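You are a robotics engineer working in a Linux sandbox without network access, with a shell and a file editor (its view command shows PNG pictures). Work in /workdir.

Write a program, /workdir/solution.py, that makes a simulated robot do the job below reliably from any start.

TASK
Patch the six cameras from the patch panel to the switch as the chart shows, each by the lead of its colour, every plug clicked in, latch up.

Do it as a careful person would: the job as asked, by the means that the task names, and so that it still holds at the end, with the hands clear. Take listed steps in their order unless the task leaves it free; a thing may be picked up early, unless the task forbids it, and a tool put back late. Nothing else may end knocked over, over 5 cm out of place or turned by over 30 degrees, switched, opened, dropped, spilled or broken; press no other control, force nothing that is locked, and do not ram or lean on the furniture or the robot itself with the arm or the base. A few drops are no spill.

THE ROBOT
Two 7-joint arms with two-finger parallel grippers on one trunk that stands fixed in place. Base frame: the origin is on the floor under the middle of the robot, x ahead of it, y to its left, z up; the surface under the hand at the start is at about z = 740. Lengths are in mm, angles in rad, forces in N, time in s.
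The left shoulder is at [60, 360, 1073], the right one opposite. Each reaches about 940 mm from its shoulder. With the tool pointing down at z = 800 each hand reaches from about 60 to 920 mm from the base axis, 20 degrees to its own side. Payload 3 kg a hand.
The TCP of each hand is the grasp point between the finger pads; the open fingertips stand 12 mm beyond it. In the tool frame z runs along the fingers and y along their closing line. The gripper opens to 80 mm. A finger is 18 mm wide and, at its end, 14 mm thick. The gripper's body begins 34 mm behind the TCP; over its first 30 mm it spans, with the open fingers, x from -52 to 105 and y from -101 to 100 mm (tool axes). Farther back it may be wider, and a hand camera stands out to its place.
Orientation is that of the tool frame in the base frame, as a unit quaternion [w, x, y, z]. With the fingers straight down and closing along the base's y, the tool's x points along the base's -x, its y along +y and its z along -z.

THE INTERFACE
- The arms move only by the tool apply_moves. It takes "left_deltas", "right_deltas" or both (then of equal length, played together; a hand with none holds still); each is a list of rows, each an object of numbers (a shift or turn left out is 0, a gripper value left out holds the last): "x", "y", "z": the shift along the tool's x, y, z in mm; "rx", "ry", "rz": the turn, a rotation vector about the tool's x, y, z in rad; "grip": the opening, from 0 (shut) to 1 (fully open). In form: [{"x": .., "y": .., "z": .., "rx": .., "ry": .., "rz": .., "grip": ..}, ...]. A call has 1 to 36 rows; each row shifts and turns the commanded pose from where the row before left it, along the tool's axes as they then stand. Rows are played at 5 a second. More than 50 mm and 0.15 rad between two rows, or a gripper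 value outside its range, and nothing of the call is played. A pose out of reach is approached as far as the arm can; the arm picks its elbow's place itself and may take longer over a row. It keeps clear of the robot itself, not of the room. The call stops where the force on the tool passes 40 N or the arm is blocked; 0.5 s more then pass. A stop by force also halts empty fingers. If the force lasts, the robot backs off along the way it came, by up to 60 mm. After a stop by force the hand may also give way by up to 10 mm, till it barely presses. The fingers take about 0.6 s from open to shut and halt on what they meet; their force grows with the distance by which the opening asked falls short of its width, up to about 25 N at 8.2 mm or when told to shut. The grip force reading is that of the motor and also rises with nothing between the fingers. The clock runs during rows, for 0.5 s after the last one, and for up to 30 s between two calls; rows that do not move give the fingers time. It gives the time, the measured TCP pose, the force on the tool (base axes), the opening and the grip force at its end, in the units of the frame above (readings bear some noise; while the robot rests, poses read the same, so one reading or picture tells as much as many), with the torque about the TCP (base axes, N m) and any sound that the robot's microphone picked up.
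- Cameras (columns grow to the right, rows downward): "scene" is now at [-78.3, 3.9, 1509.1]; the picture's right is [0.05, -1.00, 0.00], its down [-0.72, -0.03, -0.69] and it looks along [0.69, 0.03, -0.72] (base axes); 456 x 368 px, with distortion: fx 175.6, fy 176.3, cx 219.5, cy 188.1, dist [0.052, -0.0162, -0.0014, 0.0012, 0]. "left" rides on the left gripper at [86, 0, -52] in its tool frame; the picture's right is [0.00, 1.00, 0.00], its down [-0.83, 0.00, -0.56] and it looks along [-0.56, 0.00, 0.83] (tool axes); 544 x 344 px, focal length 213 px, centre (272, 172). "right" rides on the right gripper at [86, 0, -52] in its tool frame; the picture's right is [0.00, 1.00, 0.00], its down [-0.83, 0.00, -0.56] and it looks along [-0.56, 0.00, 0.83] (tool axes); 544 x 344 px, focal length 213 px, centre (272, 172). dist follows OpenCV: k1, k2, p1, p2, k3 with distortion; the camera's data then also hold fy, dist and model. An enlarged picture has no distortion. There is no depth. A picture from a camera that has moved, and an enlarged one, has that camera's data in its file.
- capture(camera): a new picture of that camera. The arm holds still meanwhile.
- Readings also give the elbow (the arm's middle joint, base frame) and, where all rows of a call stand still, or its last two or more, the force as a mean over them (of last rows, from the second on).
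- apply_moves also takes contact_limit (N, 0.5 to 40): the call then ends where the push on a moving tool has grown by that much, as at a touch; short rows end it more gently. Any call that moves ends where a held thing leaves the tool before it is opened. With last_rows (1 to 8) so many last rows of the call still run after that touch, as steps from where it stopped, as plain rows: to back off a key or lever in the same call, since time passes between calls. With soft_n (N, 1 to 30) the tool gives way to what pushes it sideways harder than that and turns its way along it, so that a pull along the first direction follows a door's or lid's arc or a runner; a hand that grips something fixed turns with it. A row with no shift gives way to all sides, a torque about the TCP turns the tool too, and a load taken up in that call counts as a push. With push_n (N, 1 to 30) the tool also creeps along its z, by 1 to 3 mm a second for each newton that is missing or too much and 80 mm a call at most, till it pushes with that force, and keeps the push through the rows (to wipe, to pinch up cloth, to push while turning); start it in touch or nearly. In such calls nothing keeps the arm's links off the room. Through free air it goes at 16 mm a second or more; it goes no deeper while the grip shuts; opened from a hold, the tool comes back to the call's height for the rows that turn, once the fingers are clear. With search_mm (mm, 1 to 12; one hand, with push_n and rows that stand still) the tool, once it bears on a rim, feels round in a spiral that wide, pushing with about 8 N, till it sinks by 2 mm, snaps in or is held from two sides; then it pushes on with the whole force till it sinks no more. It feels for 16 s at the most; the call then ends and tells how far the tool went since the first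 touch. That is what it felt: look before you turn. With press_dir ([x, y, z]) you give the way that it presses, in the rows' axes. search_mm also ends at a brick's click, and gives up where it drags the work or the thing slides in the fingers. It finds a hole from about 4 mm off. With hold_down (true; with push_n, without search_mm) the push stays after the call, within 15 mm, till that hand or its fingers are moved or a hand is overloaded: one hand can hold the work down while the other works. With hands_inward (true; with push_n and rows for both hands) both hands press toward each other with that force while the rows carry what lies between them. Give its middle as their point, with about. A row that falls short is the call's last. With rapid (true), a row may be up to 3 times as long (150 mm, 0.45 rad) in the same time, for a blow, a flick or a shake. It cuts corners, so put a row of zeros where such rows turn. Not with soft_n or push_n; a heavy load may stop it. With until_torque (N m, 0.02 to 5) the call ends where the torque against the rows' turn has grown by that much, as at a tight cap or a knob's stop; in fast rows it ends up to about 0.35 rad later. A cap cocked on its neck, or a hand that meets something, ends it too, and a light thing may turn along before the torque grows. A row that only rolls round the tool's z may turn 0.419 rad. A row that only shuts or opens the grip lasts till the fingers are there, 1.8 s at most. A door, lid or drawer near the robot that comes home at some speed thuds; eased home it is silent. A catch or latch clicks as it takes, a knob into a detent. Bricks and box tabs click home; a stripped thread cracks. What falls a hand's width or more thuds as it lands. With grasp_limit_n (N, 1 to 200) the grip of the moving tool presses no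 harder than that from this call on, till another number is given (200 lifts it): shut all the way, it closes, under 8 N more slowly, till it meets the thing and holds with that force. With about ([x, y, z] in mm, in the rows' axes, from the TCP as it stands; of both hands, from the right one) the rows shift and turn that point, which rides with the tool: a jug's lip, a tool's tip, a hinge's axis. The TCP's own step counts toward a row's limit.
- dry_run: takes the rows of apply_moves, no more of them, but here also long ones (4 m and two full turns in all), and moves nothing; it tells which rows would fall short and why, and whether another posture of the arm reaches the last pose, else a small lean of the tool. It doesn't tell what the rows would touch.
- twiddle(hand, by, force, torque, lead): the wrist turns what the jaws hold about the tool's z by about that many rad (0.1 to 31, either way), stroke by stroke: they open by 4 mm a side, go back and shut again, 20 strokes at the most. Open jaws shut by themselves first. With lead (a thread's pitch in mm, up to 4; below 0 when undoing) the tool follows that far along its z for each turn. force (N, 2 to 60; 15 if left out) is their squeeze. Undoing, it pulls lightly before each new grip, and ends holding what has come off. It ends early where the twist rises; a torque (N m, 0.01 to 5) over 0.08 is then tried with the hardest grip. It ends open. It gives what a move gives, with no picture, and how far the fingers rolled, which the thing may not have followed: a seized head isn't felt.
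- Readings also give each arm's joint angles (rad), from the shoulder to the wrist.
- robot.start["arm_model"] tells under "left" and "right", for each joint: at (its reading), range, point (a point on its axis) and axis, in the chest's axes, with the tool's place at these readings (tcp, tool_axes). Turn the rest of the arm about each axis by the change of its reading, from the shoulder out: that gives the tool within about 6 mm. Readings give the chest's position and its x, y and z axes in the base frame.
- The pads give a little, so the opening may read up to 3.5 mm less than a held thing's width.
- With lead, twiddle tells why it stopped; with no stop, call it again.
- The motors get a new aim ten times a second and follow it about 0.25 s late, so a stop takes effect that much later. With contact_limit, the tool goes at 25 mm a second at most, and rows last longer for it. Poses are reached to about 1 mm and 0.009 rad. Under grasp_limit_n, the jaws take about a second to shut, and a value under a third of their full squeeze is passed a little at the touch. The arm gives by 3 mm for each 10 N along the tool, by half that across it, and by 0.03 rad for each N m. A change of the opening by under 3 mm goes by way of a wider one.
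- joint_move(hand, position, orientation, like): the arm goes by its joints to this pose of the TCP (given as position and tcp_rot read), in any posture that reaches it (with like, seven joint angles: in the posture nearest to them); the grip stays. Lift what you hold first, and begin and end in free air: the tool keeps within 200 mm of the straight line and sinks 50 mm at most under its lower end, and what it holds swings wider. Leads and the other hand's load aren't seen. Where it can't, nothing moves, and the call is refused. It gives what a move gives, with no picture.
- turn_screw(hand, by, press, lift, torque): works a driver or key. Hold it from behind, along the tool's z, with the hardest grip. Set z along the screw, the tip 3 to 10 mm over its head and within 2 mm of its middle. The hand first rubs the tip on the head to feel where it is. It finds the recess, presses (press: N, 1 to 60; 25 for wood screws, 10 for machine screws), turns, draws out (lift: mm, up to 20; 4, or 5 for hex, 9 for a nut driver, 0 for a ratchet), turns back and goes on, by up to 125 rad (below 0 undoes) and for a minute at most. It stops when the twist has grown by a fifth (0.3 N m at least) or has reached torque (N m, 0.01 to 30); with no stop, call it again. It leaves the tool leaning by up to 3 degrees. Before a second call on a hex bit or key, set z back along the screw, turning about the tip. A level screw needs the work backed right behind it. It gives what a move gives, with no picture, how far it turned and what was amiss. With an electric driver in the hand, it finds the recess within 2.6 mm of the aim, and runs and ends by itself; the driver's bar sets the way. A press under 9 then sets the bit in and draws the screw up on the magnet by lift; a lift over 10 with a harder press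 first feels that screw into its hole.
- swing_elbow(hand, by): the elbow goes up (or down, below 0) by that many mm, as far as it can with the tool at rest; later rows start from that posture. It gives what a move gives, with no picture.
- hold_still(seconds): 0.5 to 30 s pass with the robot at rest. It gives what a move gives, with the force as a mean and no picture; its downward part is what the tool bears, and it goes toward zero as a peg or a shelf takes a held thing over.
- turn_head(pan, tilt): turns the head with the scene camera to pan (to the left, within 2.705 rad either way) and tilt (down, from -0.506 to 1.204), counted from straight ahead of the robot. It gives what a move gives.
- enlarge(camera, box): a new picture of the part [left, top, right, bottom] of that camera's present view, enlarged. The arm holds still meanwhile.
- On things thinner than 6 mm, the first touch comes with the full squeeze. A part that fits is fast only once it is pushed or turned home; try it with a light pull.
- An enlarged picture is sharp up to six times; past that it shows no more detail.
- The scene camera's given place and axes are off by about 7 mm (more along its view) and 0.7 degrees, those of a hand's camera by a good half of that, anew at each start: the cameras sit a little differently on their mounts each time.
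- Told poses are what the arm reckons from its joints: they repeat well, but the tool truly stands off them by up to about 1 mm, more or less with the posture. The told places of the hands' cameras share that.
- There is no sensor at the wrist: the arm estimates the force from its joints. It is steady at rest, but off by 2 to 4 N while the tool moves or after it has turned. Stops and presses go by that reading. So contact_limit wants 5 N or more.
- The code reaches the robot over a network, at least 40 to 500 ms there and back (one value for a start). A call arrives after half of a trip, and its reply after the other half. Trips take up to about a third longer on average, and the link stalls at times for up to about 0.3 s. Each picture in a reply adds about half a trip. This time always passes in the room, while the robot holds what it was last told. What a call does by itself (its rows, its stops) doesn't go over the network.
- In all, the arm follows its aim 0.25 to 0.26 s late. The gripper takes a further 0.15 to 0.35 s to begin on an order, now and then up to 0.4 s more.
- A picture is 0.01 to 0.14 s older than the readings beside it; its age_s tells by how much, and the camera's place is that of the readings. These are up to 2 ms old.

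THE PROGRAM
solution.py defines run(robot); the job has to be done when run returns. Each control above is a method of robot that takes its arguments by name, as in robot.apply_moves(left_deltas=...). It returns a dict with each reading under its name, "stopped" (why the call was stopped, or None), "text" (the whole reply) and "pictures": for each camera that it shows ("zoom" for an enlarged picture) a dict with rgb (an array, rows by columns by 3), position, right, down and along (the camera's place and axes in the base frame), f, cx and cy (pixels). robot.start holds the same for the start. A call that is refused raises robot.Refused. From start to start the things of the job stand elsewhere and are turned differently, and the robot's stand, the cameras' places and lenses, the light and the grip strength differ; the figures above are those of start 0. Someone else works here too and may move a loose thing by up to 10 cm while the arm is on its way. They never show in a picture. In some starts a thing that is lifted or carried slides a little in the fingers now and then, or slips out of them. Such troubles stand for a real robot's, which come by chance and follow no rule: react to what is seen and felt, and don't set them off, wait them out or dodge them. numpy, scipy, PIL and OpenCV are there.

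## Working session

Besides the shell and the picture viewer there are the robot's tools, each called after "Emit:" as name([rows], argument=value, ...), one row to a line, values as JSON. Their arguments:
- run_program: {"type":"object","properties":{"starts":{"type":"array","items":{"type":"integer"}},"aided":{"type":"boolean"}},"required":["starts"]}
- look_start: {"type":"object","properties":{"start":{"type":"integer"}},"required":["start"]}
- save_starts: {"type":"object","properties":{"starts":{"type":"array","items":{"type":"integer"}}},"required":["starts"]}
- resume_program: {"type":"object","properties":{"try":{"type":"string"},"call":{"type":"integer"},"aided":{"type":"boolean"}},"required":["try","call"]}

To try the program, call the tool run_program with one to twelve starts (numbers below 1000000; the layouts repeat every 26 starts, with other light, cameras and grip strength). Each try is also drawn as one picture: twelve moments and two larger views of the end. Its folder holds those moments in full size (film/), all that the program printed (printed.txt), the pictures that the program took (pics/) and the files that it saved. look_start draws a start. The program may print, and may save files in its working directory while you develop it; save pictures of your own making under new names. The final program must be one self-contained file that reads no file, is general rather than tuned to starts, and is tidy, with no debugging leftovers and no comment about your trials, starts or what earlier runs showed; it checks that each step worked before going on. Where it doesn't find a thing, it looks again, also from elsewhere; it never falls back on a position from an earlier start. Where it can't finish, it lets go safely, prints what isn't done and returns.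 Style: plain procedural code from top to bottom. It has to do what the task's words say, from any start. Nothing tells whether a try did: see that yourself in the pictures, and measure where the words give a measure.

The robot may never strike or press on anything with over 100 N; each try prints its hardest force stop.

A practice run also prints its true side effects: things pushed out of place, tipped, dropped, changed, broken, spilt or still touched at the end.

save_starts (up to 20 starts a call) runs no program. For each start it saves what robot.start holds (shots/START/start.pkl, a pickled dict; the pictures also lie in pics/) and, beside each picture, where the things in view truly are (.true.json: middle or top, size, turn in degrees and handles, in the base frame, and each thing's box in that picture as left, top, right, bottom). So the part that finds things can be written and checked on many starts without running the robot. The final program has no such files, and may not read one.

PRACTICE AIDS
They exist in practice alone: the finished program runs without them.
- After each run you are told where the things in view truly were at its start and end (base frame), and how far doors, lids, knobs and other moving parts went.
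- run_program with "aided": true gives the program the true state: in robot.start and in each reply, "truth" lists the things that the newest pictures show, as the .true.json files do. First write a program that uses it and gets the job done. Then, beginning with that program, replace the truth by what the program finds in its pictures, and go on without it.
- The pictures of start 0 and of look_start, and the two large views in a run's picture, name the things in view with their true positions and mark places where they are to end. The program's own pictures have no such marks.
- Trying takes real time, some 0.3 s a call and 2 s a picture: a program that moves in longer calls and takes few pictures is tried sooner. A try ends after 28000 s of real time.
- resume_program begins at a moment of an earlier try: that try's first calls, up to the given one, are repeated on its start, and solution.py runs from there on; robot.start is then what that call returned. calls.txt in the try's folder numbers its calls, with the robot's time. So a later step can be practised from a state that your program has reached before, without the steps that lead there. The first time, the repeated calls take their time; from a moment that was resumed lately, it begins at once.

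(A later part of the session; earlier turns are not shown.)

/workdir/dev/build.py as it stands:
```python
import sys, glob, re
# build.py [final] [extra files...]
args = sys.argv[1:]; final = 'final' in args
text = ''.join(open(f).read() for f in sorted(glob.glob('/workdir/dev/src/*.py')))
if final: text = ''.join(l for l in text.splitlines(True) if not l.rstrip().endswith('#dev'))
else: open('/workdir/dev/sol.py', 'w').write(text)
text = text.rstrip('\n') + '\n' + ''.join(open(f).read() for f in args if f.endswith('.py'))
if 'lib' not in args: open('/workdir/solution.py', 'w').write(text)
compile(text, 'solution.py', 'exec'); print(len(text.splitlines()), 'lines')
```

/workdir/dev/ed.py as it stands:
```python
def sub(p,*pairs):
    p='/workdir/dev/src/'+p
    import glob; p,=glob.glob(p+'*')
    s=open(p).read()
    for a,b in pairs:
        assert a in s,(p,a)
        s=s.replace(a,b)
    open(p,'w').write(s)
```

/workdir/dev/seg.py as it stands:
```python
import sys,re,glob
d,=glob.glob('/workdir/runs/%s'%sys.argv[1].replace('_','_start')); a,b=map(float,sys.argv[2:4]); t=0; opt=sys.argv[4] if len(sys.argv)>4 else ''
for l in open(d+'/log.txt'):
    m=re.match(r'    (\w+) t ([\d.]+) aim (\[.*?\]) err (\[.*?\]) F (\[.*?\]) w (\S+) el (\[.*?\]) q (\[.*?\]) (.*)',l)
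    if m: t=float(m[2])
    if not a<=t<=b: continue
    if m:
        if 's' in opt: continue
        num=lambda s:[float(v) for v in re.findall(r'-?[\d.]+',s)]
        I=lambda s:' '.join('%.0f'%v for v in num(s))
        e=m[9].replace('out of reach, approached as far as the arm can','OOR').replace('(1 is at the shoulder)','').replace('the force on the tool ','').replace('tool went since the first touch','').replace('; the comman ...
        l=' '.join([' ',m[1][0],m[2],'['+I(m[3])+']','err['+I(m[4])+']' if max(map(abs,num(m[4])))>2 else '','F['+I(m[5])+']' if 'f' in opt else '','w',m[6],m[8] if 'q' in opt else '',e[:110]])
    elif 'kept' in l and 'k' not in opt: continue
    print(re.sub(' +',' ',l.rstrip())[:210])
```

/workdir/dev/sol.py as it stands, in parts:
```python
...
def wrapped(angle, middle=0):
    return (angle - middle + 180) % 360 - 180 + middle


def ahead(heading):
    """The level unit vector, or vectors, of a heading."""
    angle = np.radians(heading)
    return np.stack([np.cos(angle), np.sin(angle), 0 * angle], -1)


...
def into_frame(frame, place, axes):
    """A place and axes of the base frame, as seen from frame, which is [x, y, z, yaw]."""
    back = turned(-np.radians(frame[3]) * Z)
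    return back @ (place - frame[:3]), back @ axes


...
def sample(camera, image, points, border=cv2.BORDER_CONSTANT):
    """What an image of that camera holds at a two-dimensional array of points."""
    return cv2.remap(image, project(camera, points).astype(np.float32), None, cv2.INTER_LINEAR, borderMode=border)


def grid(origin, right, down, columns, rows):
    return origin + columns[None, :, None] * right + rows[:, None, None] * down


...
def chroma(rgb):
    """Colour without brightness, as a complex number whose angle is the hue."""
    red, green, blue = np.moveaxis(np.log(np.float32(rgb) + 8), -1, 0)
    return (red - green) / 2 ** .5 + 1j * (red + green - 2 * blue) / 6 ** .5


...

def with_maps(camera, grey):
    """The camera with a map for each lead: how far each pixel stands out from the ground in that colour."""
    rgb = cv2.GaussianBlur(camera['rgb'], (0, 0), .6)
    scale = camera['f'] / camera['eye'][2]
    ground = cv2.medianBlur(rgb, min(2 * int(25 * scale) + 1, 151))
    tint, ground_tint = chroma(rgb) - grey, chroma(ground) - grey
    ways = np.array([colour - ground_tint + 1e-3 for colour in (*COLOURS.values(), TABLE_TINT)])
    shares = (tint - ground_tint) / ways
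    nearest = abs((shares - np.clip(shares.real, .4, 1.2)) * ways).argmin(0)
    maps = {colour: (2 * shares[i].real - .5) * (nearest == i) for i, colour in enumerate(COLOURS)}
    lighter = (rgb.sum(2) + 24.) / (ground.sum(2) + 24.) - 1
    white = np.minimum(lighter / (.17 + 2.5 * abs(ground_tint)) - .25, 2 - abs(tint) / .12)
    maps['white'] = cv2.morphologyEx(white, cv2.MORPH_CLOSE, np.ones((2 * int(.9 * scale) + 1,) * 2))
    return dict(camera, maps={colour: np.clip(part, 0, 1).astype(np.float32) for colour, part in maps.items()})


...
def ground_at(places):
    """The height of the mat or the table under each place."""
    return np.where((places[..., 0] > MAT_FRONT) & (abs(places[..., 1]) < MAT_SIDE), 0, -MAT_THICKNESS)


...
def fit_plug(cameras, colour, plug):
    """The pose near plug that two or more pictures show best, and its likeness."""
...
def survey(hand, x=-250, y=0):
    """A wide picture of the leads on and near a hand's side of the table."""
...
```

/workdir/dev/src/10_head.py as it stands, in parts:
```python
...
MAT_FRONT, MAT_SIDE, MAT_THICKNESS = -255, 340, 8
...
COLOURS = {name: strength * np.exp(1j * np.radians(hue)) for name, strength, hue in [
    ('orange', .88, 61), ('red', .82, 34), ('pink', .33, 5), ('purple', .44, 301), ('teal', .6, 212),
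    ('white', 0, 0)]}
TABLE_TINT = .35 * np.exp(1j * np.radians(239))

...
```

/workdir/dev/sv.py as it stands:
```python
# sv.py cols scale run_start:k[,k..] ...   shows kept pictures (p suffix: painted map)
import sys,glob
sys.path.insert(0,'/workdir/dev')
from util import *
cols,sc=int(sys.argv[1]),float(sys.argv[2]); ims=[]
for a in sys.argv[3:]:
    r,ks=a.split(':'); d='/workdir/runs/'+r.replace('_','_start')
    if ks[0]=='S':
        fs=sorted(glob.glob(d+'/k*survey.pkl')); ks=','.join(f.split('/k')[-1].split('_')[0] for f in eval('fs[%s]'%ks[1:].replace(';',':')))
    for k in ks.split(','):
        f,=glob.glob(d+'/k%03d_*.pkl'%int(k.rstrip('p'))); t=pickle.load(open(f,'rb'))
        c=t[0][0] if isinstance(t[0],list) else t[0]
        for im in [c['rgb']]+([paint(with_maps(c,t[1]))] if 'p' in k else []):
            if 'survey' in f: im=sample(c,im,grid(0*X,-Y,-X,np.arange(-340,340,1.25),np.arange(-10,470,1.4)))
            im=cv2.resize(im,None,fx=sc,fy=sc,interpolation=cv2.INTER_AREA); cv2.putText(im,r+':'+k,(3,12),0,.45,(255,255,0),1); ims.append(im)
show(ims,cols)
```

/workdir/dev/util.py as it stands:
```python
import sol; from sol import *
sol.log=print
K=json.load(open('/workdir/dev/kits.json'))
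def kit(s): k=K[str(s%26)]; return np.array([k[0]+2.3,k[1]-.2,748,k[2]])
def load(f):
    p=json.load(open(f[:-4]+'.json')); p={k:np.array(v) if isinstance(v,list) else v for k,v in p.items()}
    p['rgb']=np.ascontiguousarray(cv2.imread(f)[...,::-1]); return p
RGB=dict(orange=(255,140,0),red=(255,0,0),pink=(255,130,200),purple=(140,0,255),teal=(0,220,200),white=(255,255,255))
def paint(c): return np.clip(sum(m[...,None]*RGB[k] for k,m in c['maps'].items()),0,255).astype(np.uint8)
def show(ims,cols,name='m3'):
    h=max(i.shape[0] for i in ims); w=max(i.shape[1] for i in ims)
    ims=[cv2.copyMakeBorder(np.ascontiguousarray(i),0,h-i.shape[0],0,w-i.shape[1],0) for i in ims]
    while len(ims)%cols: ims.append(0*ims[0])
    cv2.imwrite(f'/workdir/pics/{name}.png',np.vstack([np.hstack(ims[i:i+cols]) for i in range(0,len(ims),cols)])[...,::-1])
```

View /workdir/pics/m3.png

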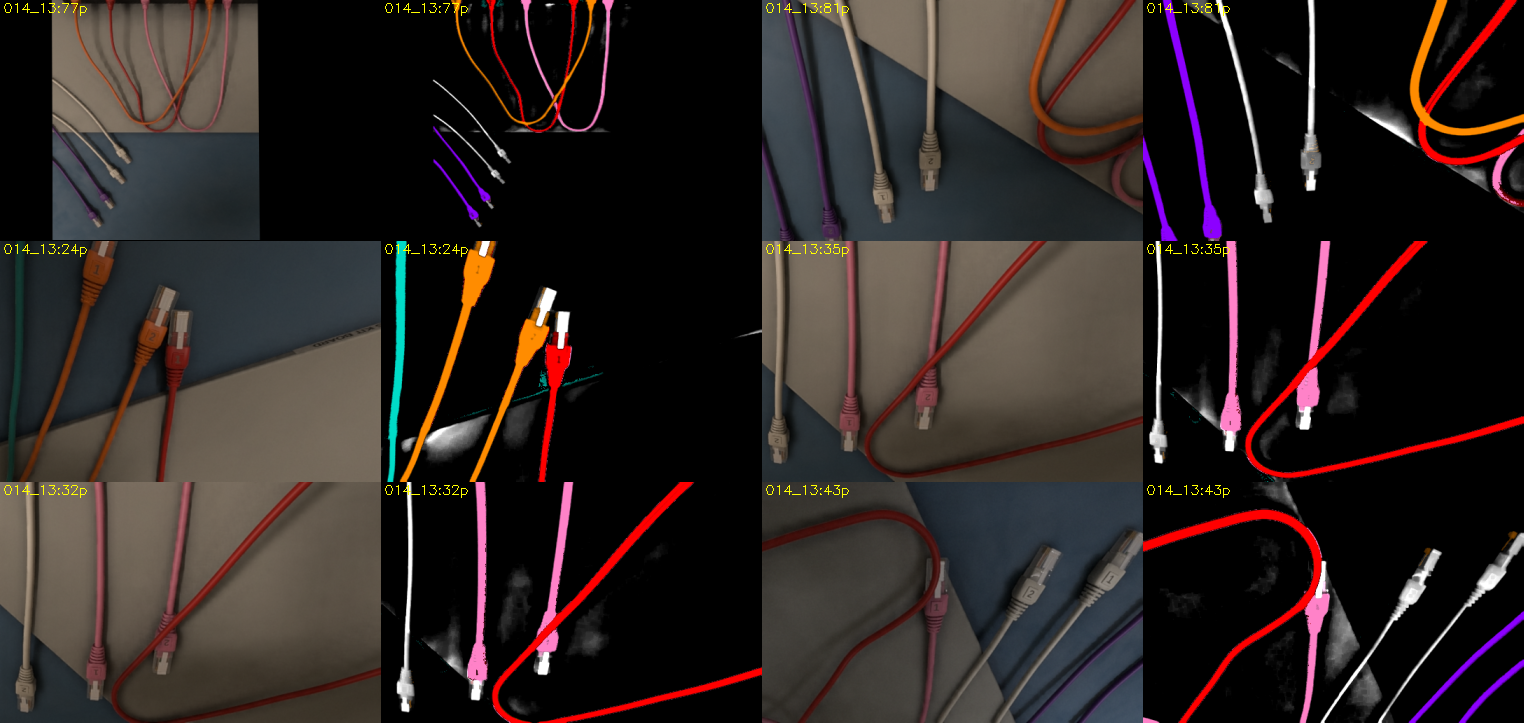

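```bash
cd /workdir/dev; cat > t15.py <<'E'
from util import *
import glob,sys,collections
# tint / lightness of boots (top face) and latches by colour and ground
R=collections.defaultdict(list)
for f in sorted(glob.glob('/workdir/runs/014*/k*inspect_*.pkl')):
    col=f.split('_')[-1][:-4]
    cams,grey,fr,truth,guess=pickle.load(open(f,'rb'))
    for t in truth:
        if col+' patch plug' not in t['name']: continue
        p=into_frame(fr,np.array(t['centre']),np.eye(3))[0]; h=t['yaw']+90-fr[3]; p=p-3.5*ahead(h)
        if np.linalg.norm(p[:2]-guess[:2])>8 or p[2]>8: continue
        c=cams[0]; top=np.median(sample(c,c['rgb'],grid(p+4.7*Z,ahead(h),ahead(h+90),np.arange(-12,4.),np.arange(-3,3.1))),(0,1))
        g=np.median(sample(c,c['rgb'],grid(p-4.7*Z,X,Y,np.arange(-12,12.),np.arange(-50,50.))),(0,1))
        if g.sum()<30 or top.sum()<10: continue
        rev=abs(wrapped(np.degrees(np.arctan2(*c['axes'][1::-1,2]))-h))>90
        R[col,int(ground_at(p)),bool(rev)].append((chroma(top)-grey,(top.sum()+24)/(g.sum()+24)-1,chroma(g)-grey))
np.set_printoptions(precision=2)
for k in sorted(R):
    v=np.array(R[k]); q=lambda x:np.percentile(x,[5,50,95])
    print(k,len(v),'re',q(v[:,0].real),'im',q(v[:,0].imag),'light',q(v[:,1].real),'g %.2f %.2f'%(np.median(v[:,2].real),np.median(v[:,2].imag)))
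E
python3 t15.py; cd ..; ls runs/014_start{13,130}/k*final*; python3 dev/sv.py 4 .7 014_13:$(ls runs/014_start13/k*final* | sed 's/.*\/k//; s/_.*/p/' | paste -sd,)
```

```text
('orange', -8, False) 7 re [0.34 0.36 0.38] im [0.6  0.7  0.82] light [0.12 0.21 0.28] g -0.17 -0.24
('orange', -8, True) 13 re [0.37 0.39 0.41] im [0.79 0.88 0.95] light [0.1  0.24 0.3 ] g -0.19 -0.24
('orange', 0, False) 38 re [0.27 0.33 0.38] im [0.47 0.6  0.71] light [-0.17 -0.08  0.02] g 0.03 0.04
('pink', -8, True) 1 re [0.29 0.29 0.29] im [0.03 0.03 0.03] light [0.59 0.59 0.59] g -0.14 -0.23
('pink', 0, False) 45 re [0.29 0.31 0.49] im [0.02 0.04 0.15] light [-0.22  0.11  0.19] g 0.02 0.01
('pink', 0, True) 5 re [0.1  0.3  0.55] im [0.02 0.04 0.17] light [-0.31  0.02  0.16] g 0.02 -0.01
('purple', -8, False) 16 re [0.23 0.25 0.28] im [-0.43 -0.38 -0.32] light [-0.08 -0.04  0.11] g -0.17 -0.29
('purple', -8, True) 7 re [0.18 0.23 0.26] im [-0.43 -0.35 -0.33] light [-0.04  0.02  0.11] g -0.18 -0.28
('purple', 0, False) 19 re [0.24 0.27 0.28] im [-0.44 -0.4  -0.33] light [-0.32 -0.28 -0.22] g -0.03 -0.01
('red', -8, True) 10 re [0.7  0.76 0.79] im [0.49 0.53 0.56] light [-0.18 -0.08 -0.01] g -0.18 -0.24
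('red', 0, False) 35 re [0.44 0.52 0.63] im [0.26 0.32 0.42] light [-0.35 -0.26 -0.19] g 0.01 0.00
('red', 0, True) 1 re [0.78 0.78 0.78] im [0.57 0.57 0.57] light [-0.46 -0.46 -0.46] g -0.02 0.02
('white', -8, False) 22 re [-0.03 -0.02 -0.01] im [0.02 0.05 0.07] light [0.69 0.88 1.09] g -0.21 -0.26
('white', 0, False) 14 re [-0.03 -0.02 -0.01] im [0.02 0.03 0.06] light [0.36 0.4  0.45] g -0.03 0.02
runs/014_start13/k156_final.pkl
runs/014_start13/k157_final.pkl
runs/014_start13/k158_final.pkl
runs/014_start13/k159_final.pkl
runs/014_start130/k143_final.pkl
runs/014_start130/k144_final.pkl
runs/014_start130/k145_final.pkl
runs/014_start130/k146_final.pkl
```

View /workdir/pics/m3.png

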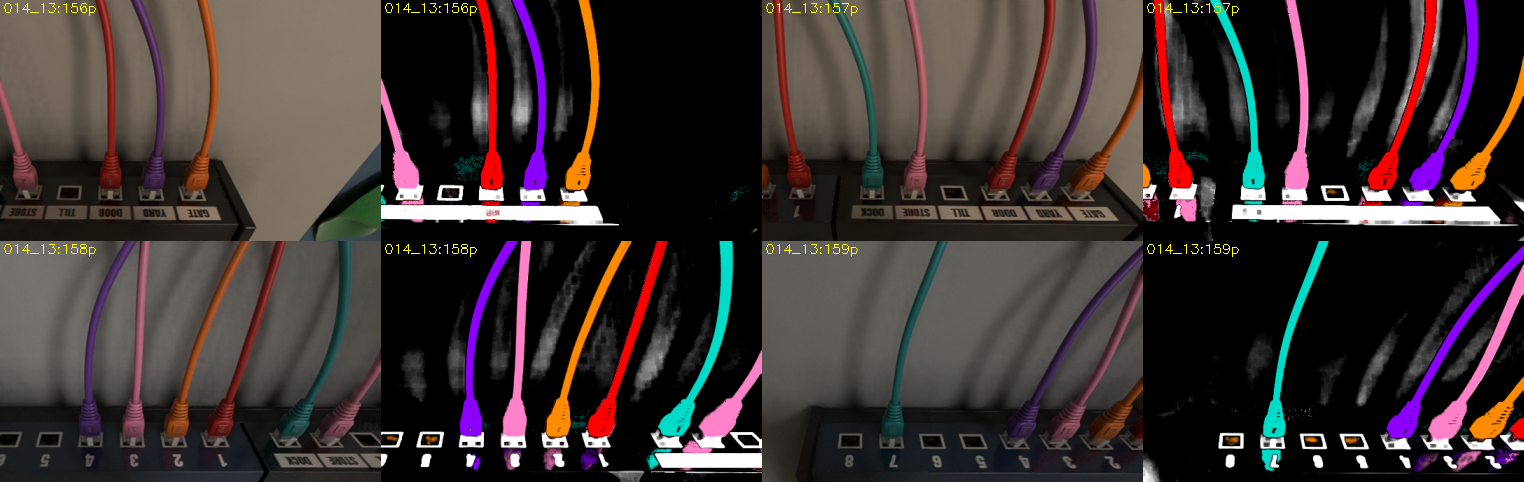

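```bash
cd /workdir/dev; python3 - <<'E'
from ed import sub
sub('60',('''def with_maps(camera, grey):''','''def ground_colour(camera, rgb, size):
    """The colour of the lit mat or table round each pixel."""
    columns, rows = np.meshgrid(np.arange(rgb.shape[1]), np.arange(rgb.shape[0]))
    rays = np.dstack([columns - camera['centre'][0], rows - camera['centre'][1], 0 * rows + camera['f']]) @ camera['axes'].T
    on_mat = camera['eye'][0] + rays[..., 0] * camera['eye'][2] / np.maximum(-rays[..., 2], 1) > MAT_FRONT - 3
    # Black and white specks stand in for the other ground: they leave a median as it is. More white ones lift it.
    specks = np.uint8(255 * ((rows + columns) % 2))[..., None]
    ground = rgb.copy()
    for region in (on_mat, ~on_mat):
        own = np.where(region[..., None], rgb, specks)
        own[(columns + 2 * rows) % 5 == 0] = 255
        ground[region] = cv2.medianBlur(own, size)[region]
    return ground


def with_maps(camera, grey):'''),
("cv2.medianBlur(rgb, min(2 * int(25 * scale) + 1, 151))","ground_colour(camera, rgb, min(2 * int(25 * scale) + 1, 151))"),
("ways = np.array([colour - ground_tint + 1e-3 for colour in (*COLOURS.values(), TABLE_TINT)])","ways = np.complex64([*COLOURS.values(), TABLE_TINT])[:, None, None] + 1e-3 - ground_tint"),
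("(.17 + 2.5 * abs(ground_tint)) - .25","(.15 + abs(ground_tint)) - .25"),
("2 - abs(tint) / .12","2 - abs(tint - WHITE_TINT) / .12"),
("(2 * shares[i].real - .5)","(2.5 * shares[i].real - .55)"))
sub('10',("TABLE_TINT = .35 * np.exp(1j * np.radians(239))","TABLE_TINT, WHITE_TINT = -.18 - .28j, -.02 + .04j"))
E
python3 build.py lib; cat > t16.py <<'E'
from util import *
import glob,sys,collections
from multiprocessing import Pool
def one(f):
    col=f.split('_')[-1][:-4]
    cams,grey,fr,truth,guess=pickle.load(open(f,'rb'))
    if np.linalg.norm(cams[0]['eye']-cams[1]['eye'])<60: return
    true=None
    for t in truth:
        if col+' patch plug' not in t['name']: continue
        p=into_frame(fr,np.array(t['centre']),np.eye(3))[0]; h=t['yaw']+90-fr[3]; p=p-3.5*ahead(h)
        if np.linalg.norm(p[:2]-guess[:2])<14 and p[2]<30: true=np.r_[p,h,t['tilt']-90]
    if true is None: return
    cams=[with_maps(c,grey) for c in cams]
    plug,fit=fit_plug(cams,col,guess); rev=abs(wrapped(np.degrees(np.arctan2(*cams[0]['axes'][1::-1,2]))-true[3]))>90
    r=plug+[0,0,0,180,0,0]; back=np.r_[ahead(plug[3]),0,0,0]
    return (col,int(ground_at(true)),bool(rev)),f[23:],[fit,fit_plug(cams,col,r-35*back)[1],plug[2]-true[2],wrapped(plug[3]-true[3]),plug[4]-true[4],plug[5]]
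R=collections.defaultdict(list); cv2.setNumThreads(1)
for r in Pool(2).map(one,sorted(glob.glob('/workdir/runs/%s*/k*inspect_*.pkl'%sys.argv[1]))):
    if r:
        R[r[0]].append(r[2])
        if abs(r[2][5])>20 or r[2][0]<.4: print(r[1],r[0],np.round(r[2],2).tolist())
for k in sorted(R):
    v=np.array(R[k])*[100,100,1,1,1,1]; print(k,len(v),*['%s %.0f..%.0f'%(n,a,b) for n,a,b in zip('fit false z yaw rise roll'.split(),v.min(0),v.max(0))])
E
time python3 t16.py 014; cd ..;  python3 dev/sv.py 4 .7 014_13:77p,81p,24p,43p,157p,158p
```

```text
925 lines
0/k053_inspect_pink.pkl ('pink', 0, False) [0.52, 0.55, -1.76, -176.7, -8.96, 64.0]
0/k056_inspect_pink.pkl ('pink', 0, False) [0.58, 0.53, -0.04, 124.8, -0.04, 90.88]
0/k065_inspect_pink.pkl ('pink', 0, True) [0.54, 0.52, 1.1, 90.36, -0.96, 91.12]
0/k114_inspect_white.pkl ('white', -8, False) [0.62, 0.3, -0.71, -0.43, 4.08, -180.0]
0/k126_inspect_white.pkl ('white', -8, False) [0.67, 0.33, -0.88, -0.37, 4.0, -180.0]
0/k132_inspect_white.pkl ('white', -8, False) [0.64, 0.31, -0.41, -0.37, 4.96, -180.0]
0/k144_inspect_white.pkl ('white', -8, False) [0.64, 0.31, -0.52, 0.13, 4.96, 177.12]
0/k150_inspect_white.pkl ('white', -8, False) [0.63, 0.3, -0.88, 0.13, 4.0, -180.0]
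13/k081_inspect_white.pkl ('white', -8, False) [0.66, 0.32, 0.34, 0.96, 5.04, 177.12]
13/k087_inspect_white.pkl ('white', -8, False) [0.65, 0.3, -0.02, 0.02, 4.0, -180.0]
13/k099_inspect_white.pkl ('white', -8, False) [0.68, 0.11, 0.59, 0.46, 6.0, -180.0]
13/k105_inspect_white.pkl ('white', -8, False) [0.6, 0.27, -0.05, -0.04, 4.08, -180.0]
13/k129_inspect_white.pkl ('white', -8, False) [0.65, 0.31, -0.19, 0.46, 3.04, -180.0]
130/k013_inspect_white.pkl ('white', 0, False) [0.14, 0.19, 2.91, 2.37, -4.0, 86.0]
130/k014_inspect_white.pkl ('white', 0, False) [0.3, 0.23, -0.84, 0.75, 2.0, -94.0]
130/k015_inspect_pink.pkl ('pink', 0, False) [0.37, 0.2, -0.45, -1.35, 2.0, -2.88]
130/k071_inspect_white.pkl ('white', 0, True) [0.45, 0.38, -1.26, -179.19, -18.0, -176.88]
2/k104_inspect_white.pkl ('white', -8, False) [0.64, 0.3, 0.52, 0.36, 5.04, -180.0]
2/k110_inspect_white.pkl ('white', -8, False) [0.64, 0.3, 1.3, 0.58, 4.0, -180.0]
2/k116_inspect_white.pkl ('white', -8, False) [0.65, 0.42, 0.41, 0.3, 5.0, -180.0]
2/k158_inspect_white.pkl ('white', -8, False) [0.64, 0.29, 1.13, -0.14, 4.96, -180.0]
3/k051_inspect_pink.pkl ('pink', 0, True) [0.21, -0.03, 0.21, 1.68, 8.0, 0.0]
3/k091_inspect_white.pkl ('white', -8, False) [0.67, 0.3, -0.37, -0.13, 5.04, 177.12]
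3/k109_inspect_white.pkl ('white', -8, False) [0.62, 0.26, 0.99, -0.13, 4.08, -180.0]
3/k115_inspect_white.pkl ('white', -8, False) [0.74, 0.47, -0.12, 0.59, 4.0, 177.12]
3/k127_inspect_white.pkl ('white', -8, False) [0.62, 0.27, 0.24, 0.15, 5.04, -180.0]
3/k133_inspect_white.pkl ('white', -8, False) [0.74, 0.49, -0.48, -0.13, 5.04, 177.12]
5/k043_inspect_pink.pkl ('pink', 0, False) [0.34, 0.31, -0.29, -3.09, 2.0, -80.0]
5/k048_inspect_pink.pkl ('pink', 0, False) [0.27, 0.11, 0.46, 0.41, 2.0, 0.0]
5/k065_inspect_pink.pkl ('pink', 0, False) [0.28, 0.11, -0.29, 0.41, 2.0, 0.0]
9/k121_inspect_white.pkl ('white', -8, False) [0.77, 0.49, 0.64, 0.02, 4.96, 177.12]
('orange', -8, False) 7 fit 76..80 false 27..32 z -1..1 yaw -0..0 rise 0..3 roll 0..0
('orange', -8, True) 7 fit 82..86 false 47..54 z -1..1 yaw -1..-0 rise -4..-2 roll -3..0
('orange', 0, False) 27 fit 53..81 false 13..29 z -1..1 yaw -0..1 rise -1..4 roll -3..0
('pink', -8, True) 1 fit 79..79 false 43..43 z -0..-0 yaw -1..-1 rise -3..-3 roll 0..0
('pink', 0, False) 47 fit 27..84 false 7..55 z -2..2 yaw -177..125 rise -9..3 roll -80..91
('pink', 0, True) 6 fit 21..82 false -3..52 z -1..1 yaw -4..90 rise -7..8 roll -9..91
('purple', -8, False) 16 fit 73..85 false 22..47 z -0..2 yaw -1..0 rise -1..2 roll -3..0
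('purple', -8, True) 7 fit 68..72 false 29..57 z -1..0 yaw -1..0 rise -5..-2 roll 0..0
('purple', 0, False) 20 fit 64..79 false 26..29 z -1..2 yaw -1..1 rise -0..3 roll -3..12
('red', -8, True) 10 fit 78..83 false 38..53 z -1..1 yaw -0..0 rise -4..0 roll -3..3
('red', 0, False) 25 fit 55..74 false 23..31 z -1..1 yaw -1..1 rise -2..3 roll -6..3
('red', 0, True) 1 fit 69..69 false 39..39 z 0..0 yaw -1..-1 rise -1..-1 roll 0..0
('white', -8, False) 22 fit 60..77 false 11..49 z -1..1 yaw -0..1 rise 2..6 roll -180..177
('white', 0, False) 15 fit 14..62 false 19..33 z -1..3 yaw -0..2 rise -4..4 roll -94..86
('white', 0, True) 1 fit 45..45 false 38..38 z -1..-1 yaw -179..-179 rise -18..-18 roll -177..-177
real	1m8.216s
user	2m13.743s
sys	0m1.045s
```

View /workdir/pics/m3.png

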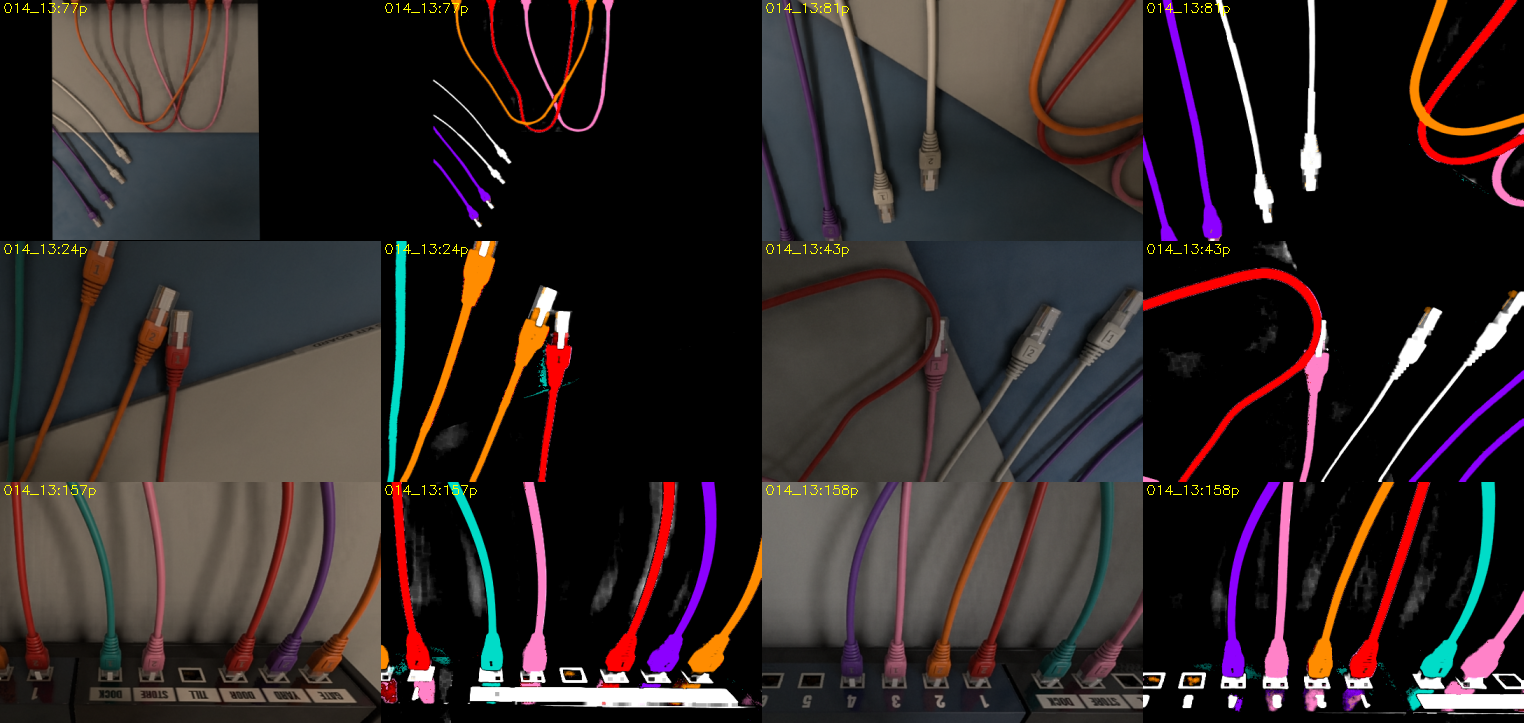

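```bash
cd /workdir; python3 dev/sv.py 4 .7 014_130:13p,14p,15p,10p,71p,88p 014_3:51p 014_5:48p; python3 dev/seg.py 014_130 700 1100 s | grep -v 'seen\|hold\|cable' | cut -c1-130 | head -36
```

```text
 inspected white [-254.2 80.2 4.2 238.5 -2. -180. ] fit 0.41 guess [-253.4 102.5 90. ] TRUE err [-0.7 0.1 -0.6] dyaw 0.6 tilt 0 h 
 crowding 0.30
PATCH white [3, 11] t 763.8
 inspected white [-209.1 80.7 11.7 249.3 6. 0. ] fit 0.54 guess [-206.1 87.5 70. ] TRUE err [-3.1 0.1 -1.6] dyaw 2.4 tilt 4 h 13
 crowding 0.45
PATCH white [3, 11] t 813.5
 inspected white [-162.8 135.3 6.1 84.8 -5. 88. ] fit 0.06 guess [-165. 132.6 90. ] TRUE err [ 77.2 -119.5 8.1] dyaw -123.1 tilt -
PATCH white [3, 11] t 853.6
 inspected white [-200.1 3.2 12.9 -110.7 0. -2.9] fit 0.64 guess [-197.2 4.6 -110. ] TRUE err [-1.4 -0.2 0.1] dyaw 0.4 tilt -3 h 1
 crowding 0.05
 held match 0.46 (0, 10)
 FELT left yaw 0 click False off [ 0.2 0.1 2.2 -0.2 -0.4] pulled 0.6 w 12.5
PATCH white [11] t 933.0
 inspected white [ -15.9 107.8 38.8 -168.5 -2. 58.9] fit 0.89 guess [ -25.5 108.4 -170. ] TRUE err [ 8.6 -2.6 0.9] dyaw -168.4 til
 crowding 0.79
PATCH white [11] t 956.7
 inspected white [ -16.1 107.7 38.4 -169.3 -4. 60. ] fit 0.93 guess [ -24. 109.9 -170. ] TRUE err [ 8.8 -2.4 0.4] dyaw -169.2 tilt
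 crowding 0.76
PATCH white [11] t 979.6
 inspected white [ -15.6 107.9 38. -169.2 -4. 60. ] fit 0.92 guess [ -22.5 109.9 -170. ] TRUE err [ 8.2 -2.6 0. ] dyaw -169.1 tilt
 crowding 0.78
PATCH white [11] t 1004.1
 inspected white [ -15.8 108. 38.7 -170. -5. 62.9] fit 0.95 guess [ -19.6 117.3 -190. ] TRUE err [ 8.4 -2.5 0.7] dyaw -169.9 tilt 
 crowding 0.76
PATCH white [11] t 1028.6
 inspected white [ -16. 107.7 38.8 -170.7 -5. 63.1] fit 0.95 guess [ -18.1 117.3 -190. ] TRUE err [ 8.7 -2.2 0.7] dyaw -170.6 tilt
 crowding 0.76
PATCH white [11] t 1053.4
 inspected white [ -17. 109.4 40.6 -190.3 -9. -52. ] fit 1.01 guess [ -21. 117.3 -190. ] TRUE err [10.4 -1.9 2.4] dyaw 169.8 tilt 
 crowding 0.76
PATCH purple [1, 9] t 1078.6
```

View /workdir/pics/m3.png

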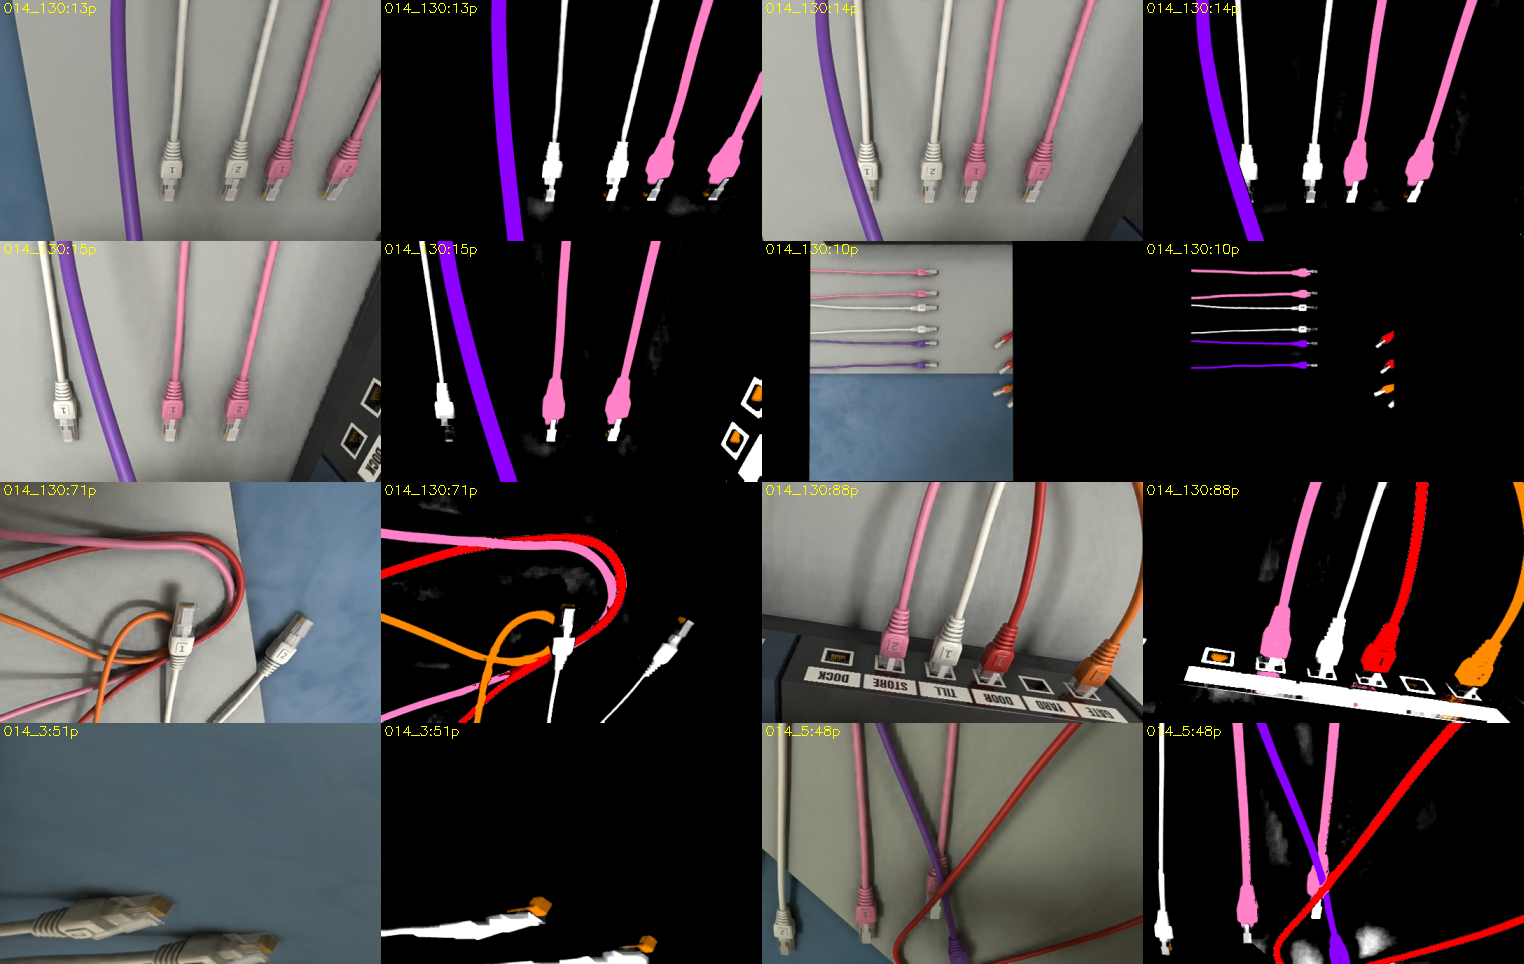

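```bash
cd /workdir/dev; cat > moved.py <<'E'
import pickle,glob,sys,numpy as np,re
for d in sorted(glob.glob('/workdir/runs/%s*'%sys.argv[1])):
    last={}; n=0; names=set()
    for f in sorted(glob.glob(d+'/k*survey.pkl')+glob.glob(d+'/k*inspect*.pkl')):
        for t in pickle.load(open(f,'rb'))[3] or []:
            p=np.array(t['centre']); q=last.get(t['name']); names.add(t['name'])
            if q is not None and abs(q[0][2]-786)<2 and 'plug' in t['name'] and np.linalg.norm(p-q[0])>2 and n<3: print(d[14:],t['name'],q[1],f.split('/')[-1],p-q[0]); n+=1
            last[t['name']]=p,f.split('/')[-1]
E
python3 moved.py 014; cd ..; python3 dev/seg.py 014_130 905 932 f | cut -c1-170
```

```text
014_start2 first orange patch plug k164_inspect_purple.pkl k168_survey.pkl [-49. -11.   9.]
014_start2 second orange patch plug k164_inspect_purple.pkl k168_survey.pkl [-25.  -9.   9.]
014_start2 first red patch plug k164_inspect_purple.pkl k168_survey.pkl [-43. -10.   9.]
014_start5 first red patch plug k065_inspect_pink.pkl k069_survey.pkl [-145.  -40.   47.]
014_start5 second red patch plug k065_inspect_pink.pkl k069_survey.pkl [-101.  -35.   47.]
 l 906.8 [-200 4 21 -111 8] F[-1 -1 -1] w 22.4
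 l 908.2 [-200 4 21 -111 8] F[-2 -1 -2] w 12.5
 l 914.3 [-41 108 100 0 8] F[3 2 -7] w 12.5
 held match 0.46 (0, 10)
 l 917.2 [-41 108 47 0 8] F[3 3 -6] w 12.5
 l 918.9 [-32 108 47 0 8] F[1 1 0] w 12.5
 l 926.2 [-32 108 47 0 8] err[17 0 2 -0 -0] F[-2 0 -1] w 12.5 ['the left : [12.8, 0.7, 1.9]', 'stopped in row 1 (left hand): it sank and bears again, or is held from two 
 l 927.9 [-20 108 49 -0 8] err[4 -0 -1 -0 0] F[-1 -1 -0] w 12.5 ['heard: snap', "stopped in row 4 (left hand): changed by as much as was asked| now lies on the row's line
 FELT left yaw 0 click False off [ 0.2 0.1 2.2 -0.2 -0.4] pulled 0.6 w 12.5
 l 929.0 [-15 108 49 -0 8] F[-4 0 -1] w 12.5
 l 931.2 [-15 108 48 -0 8] F[-1 1 -1] w 14.2
```

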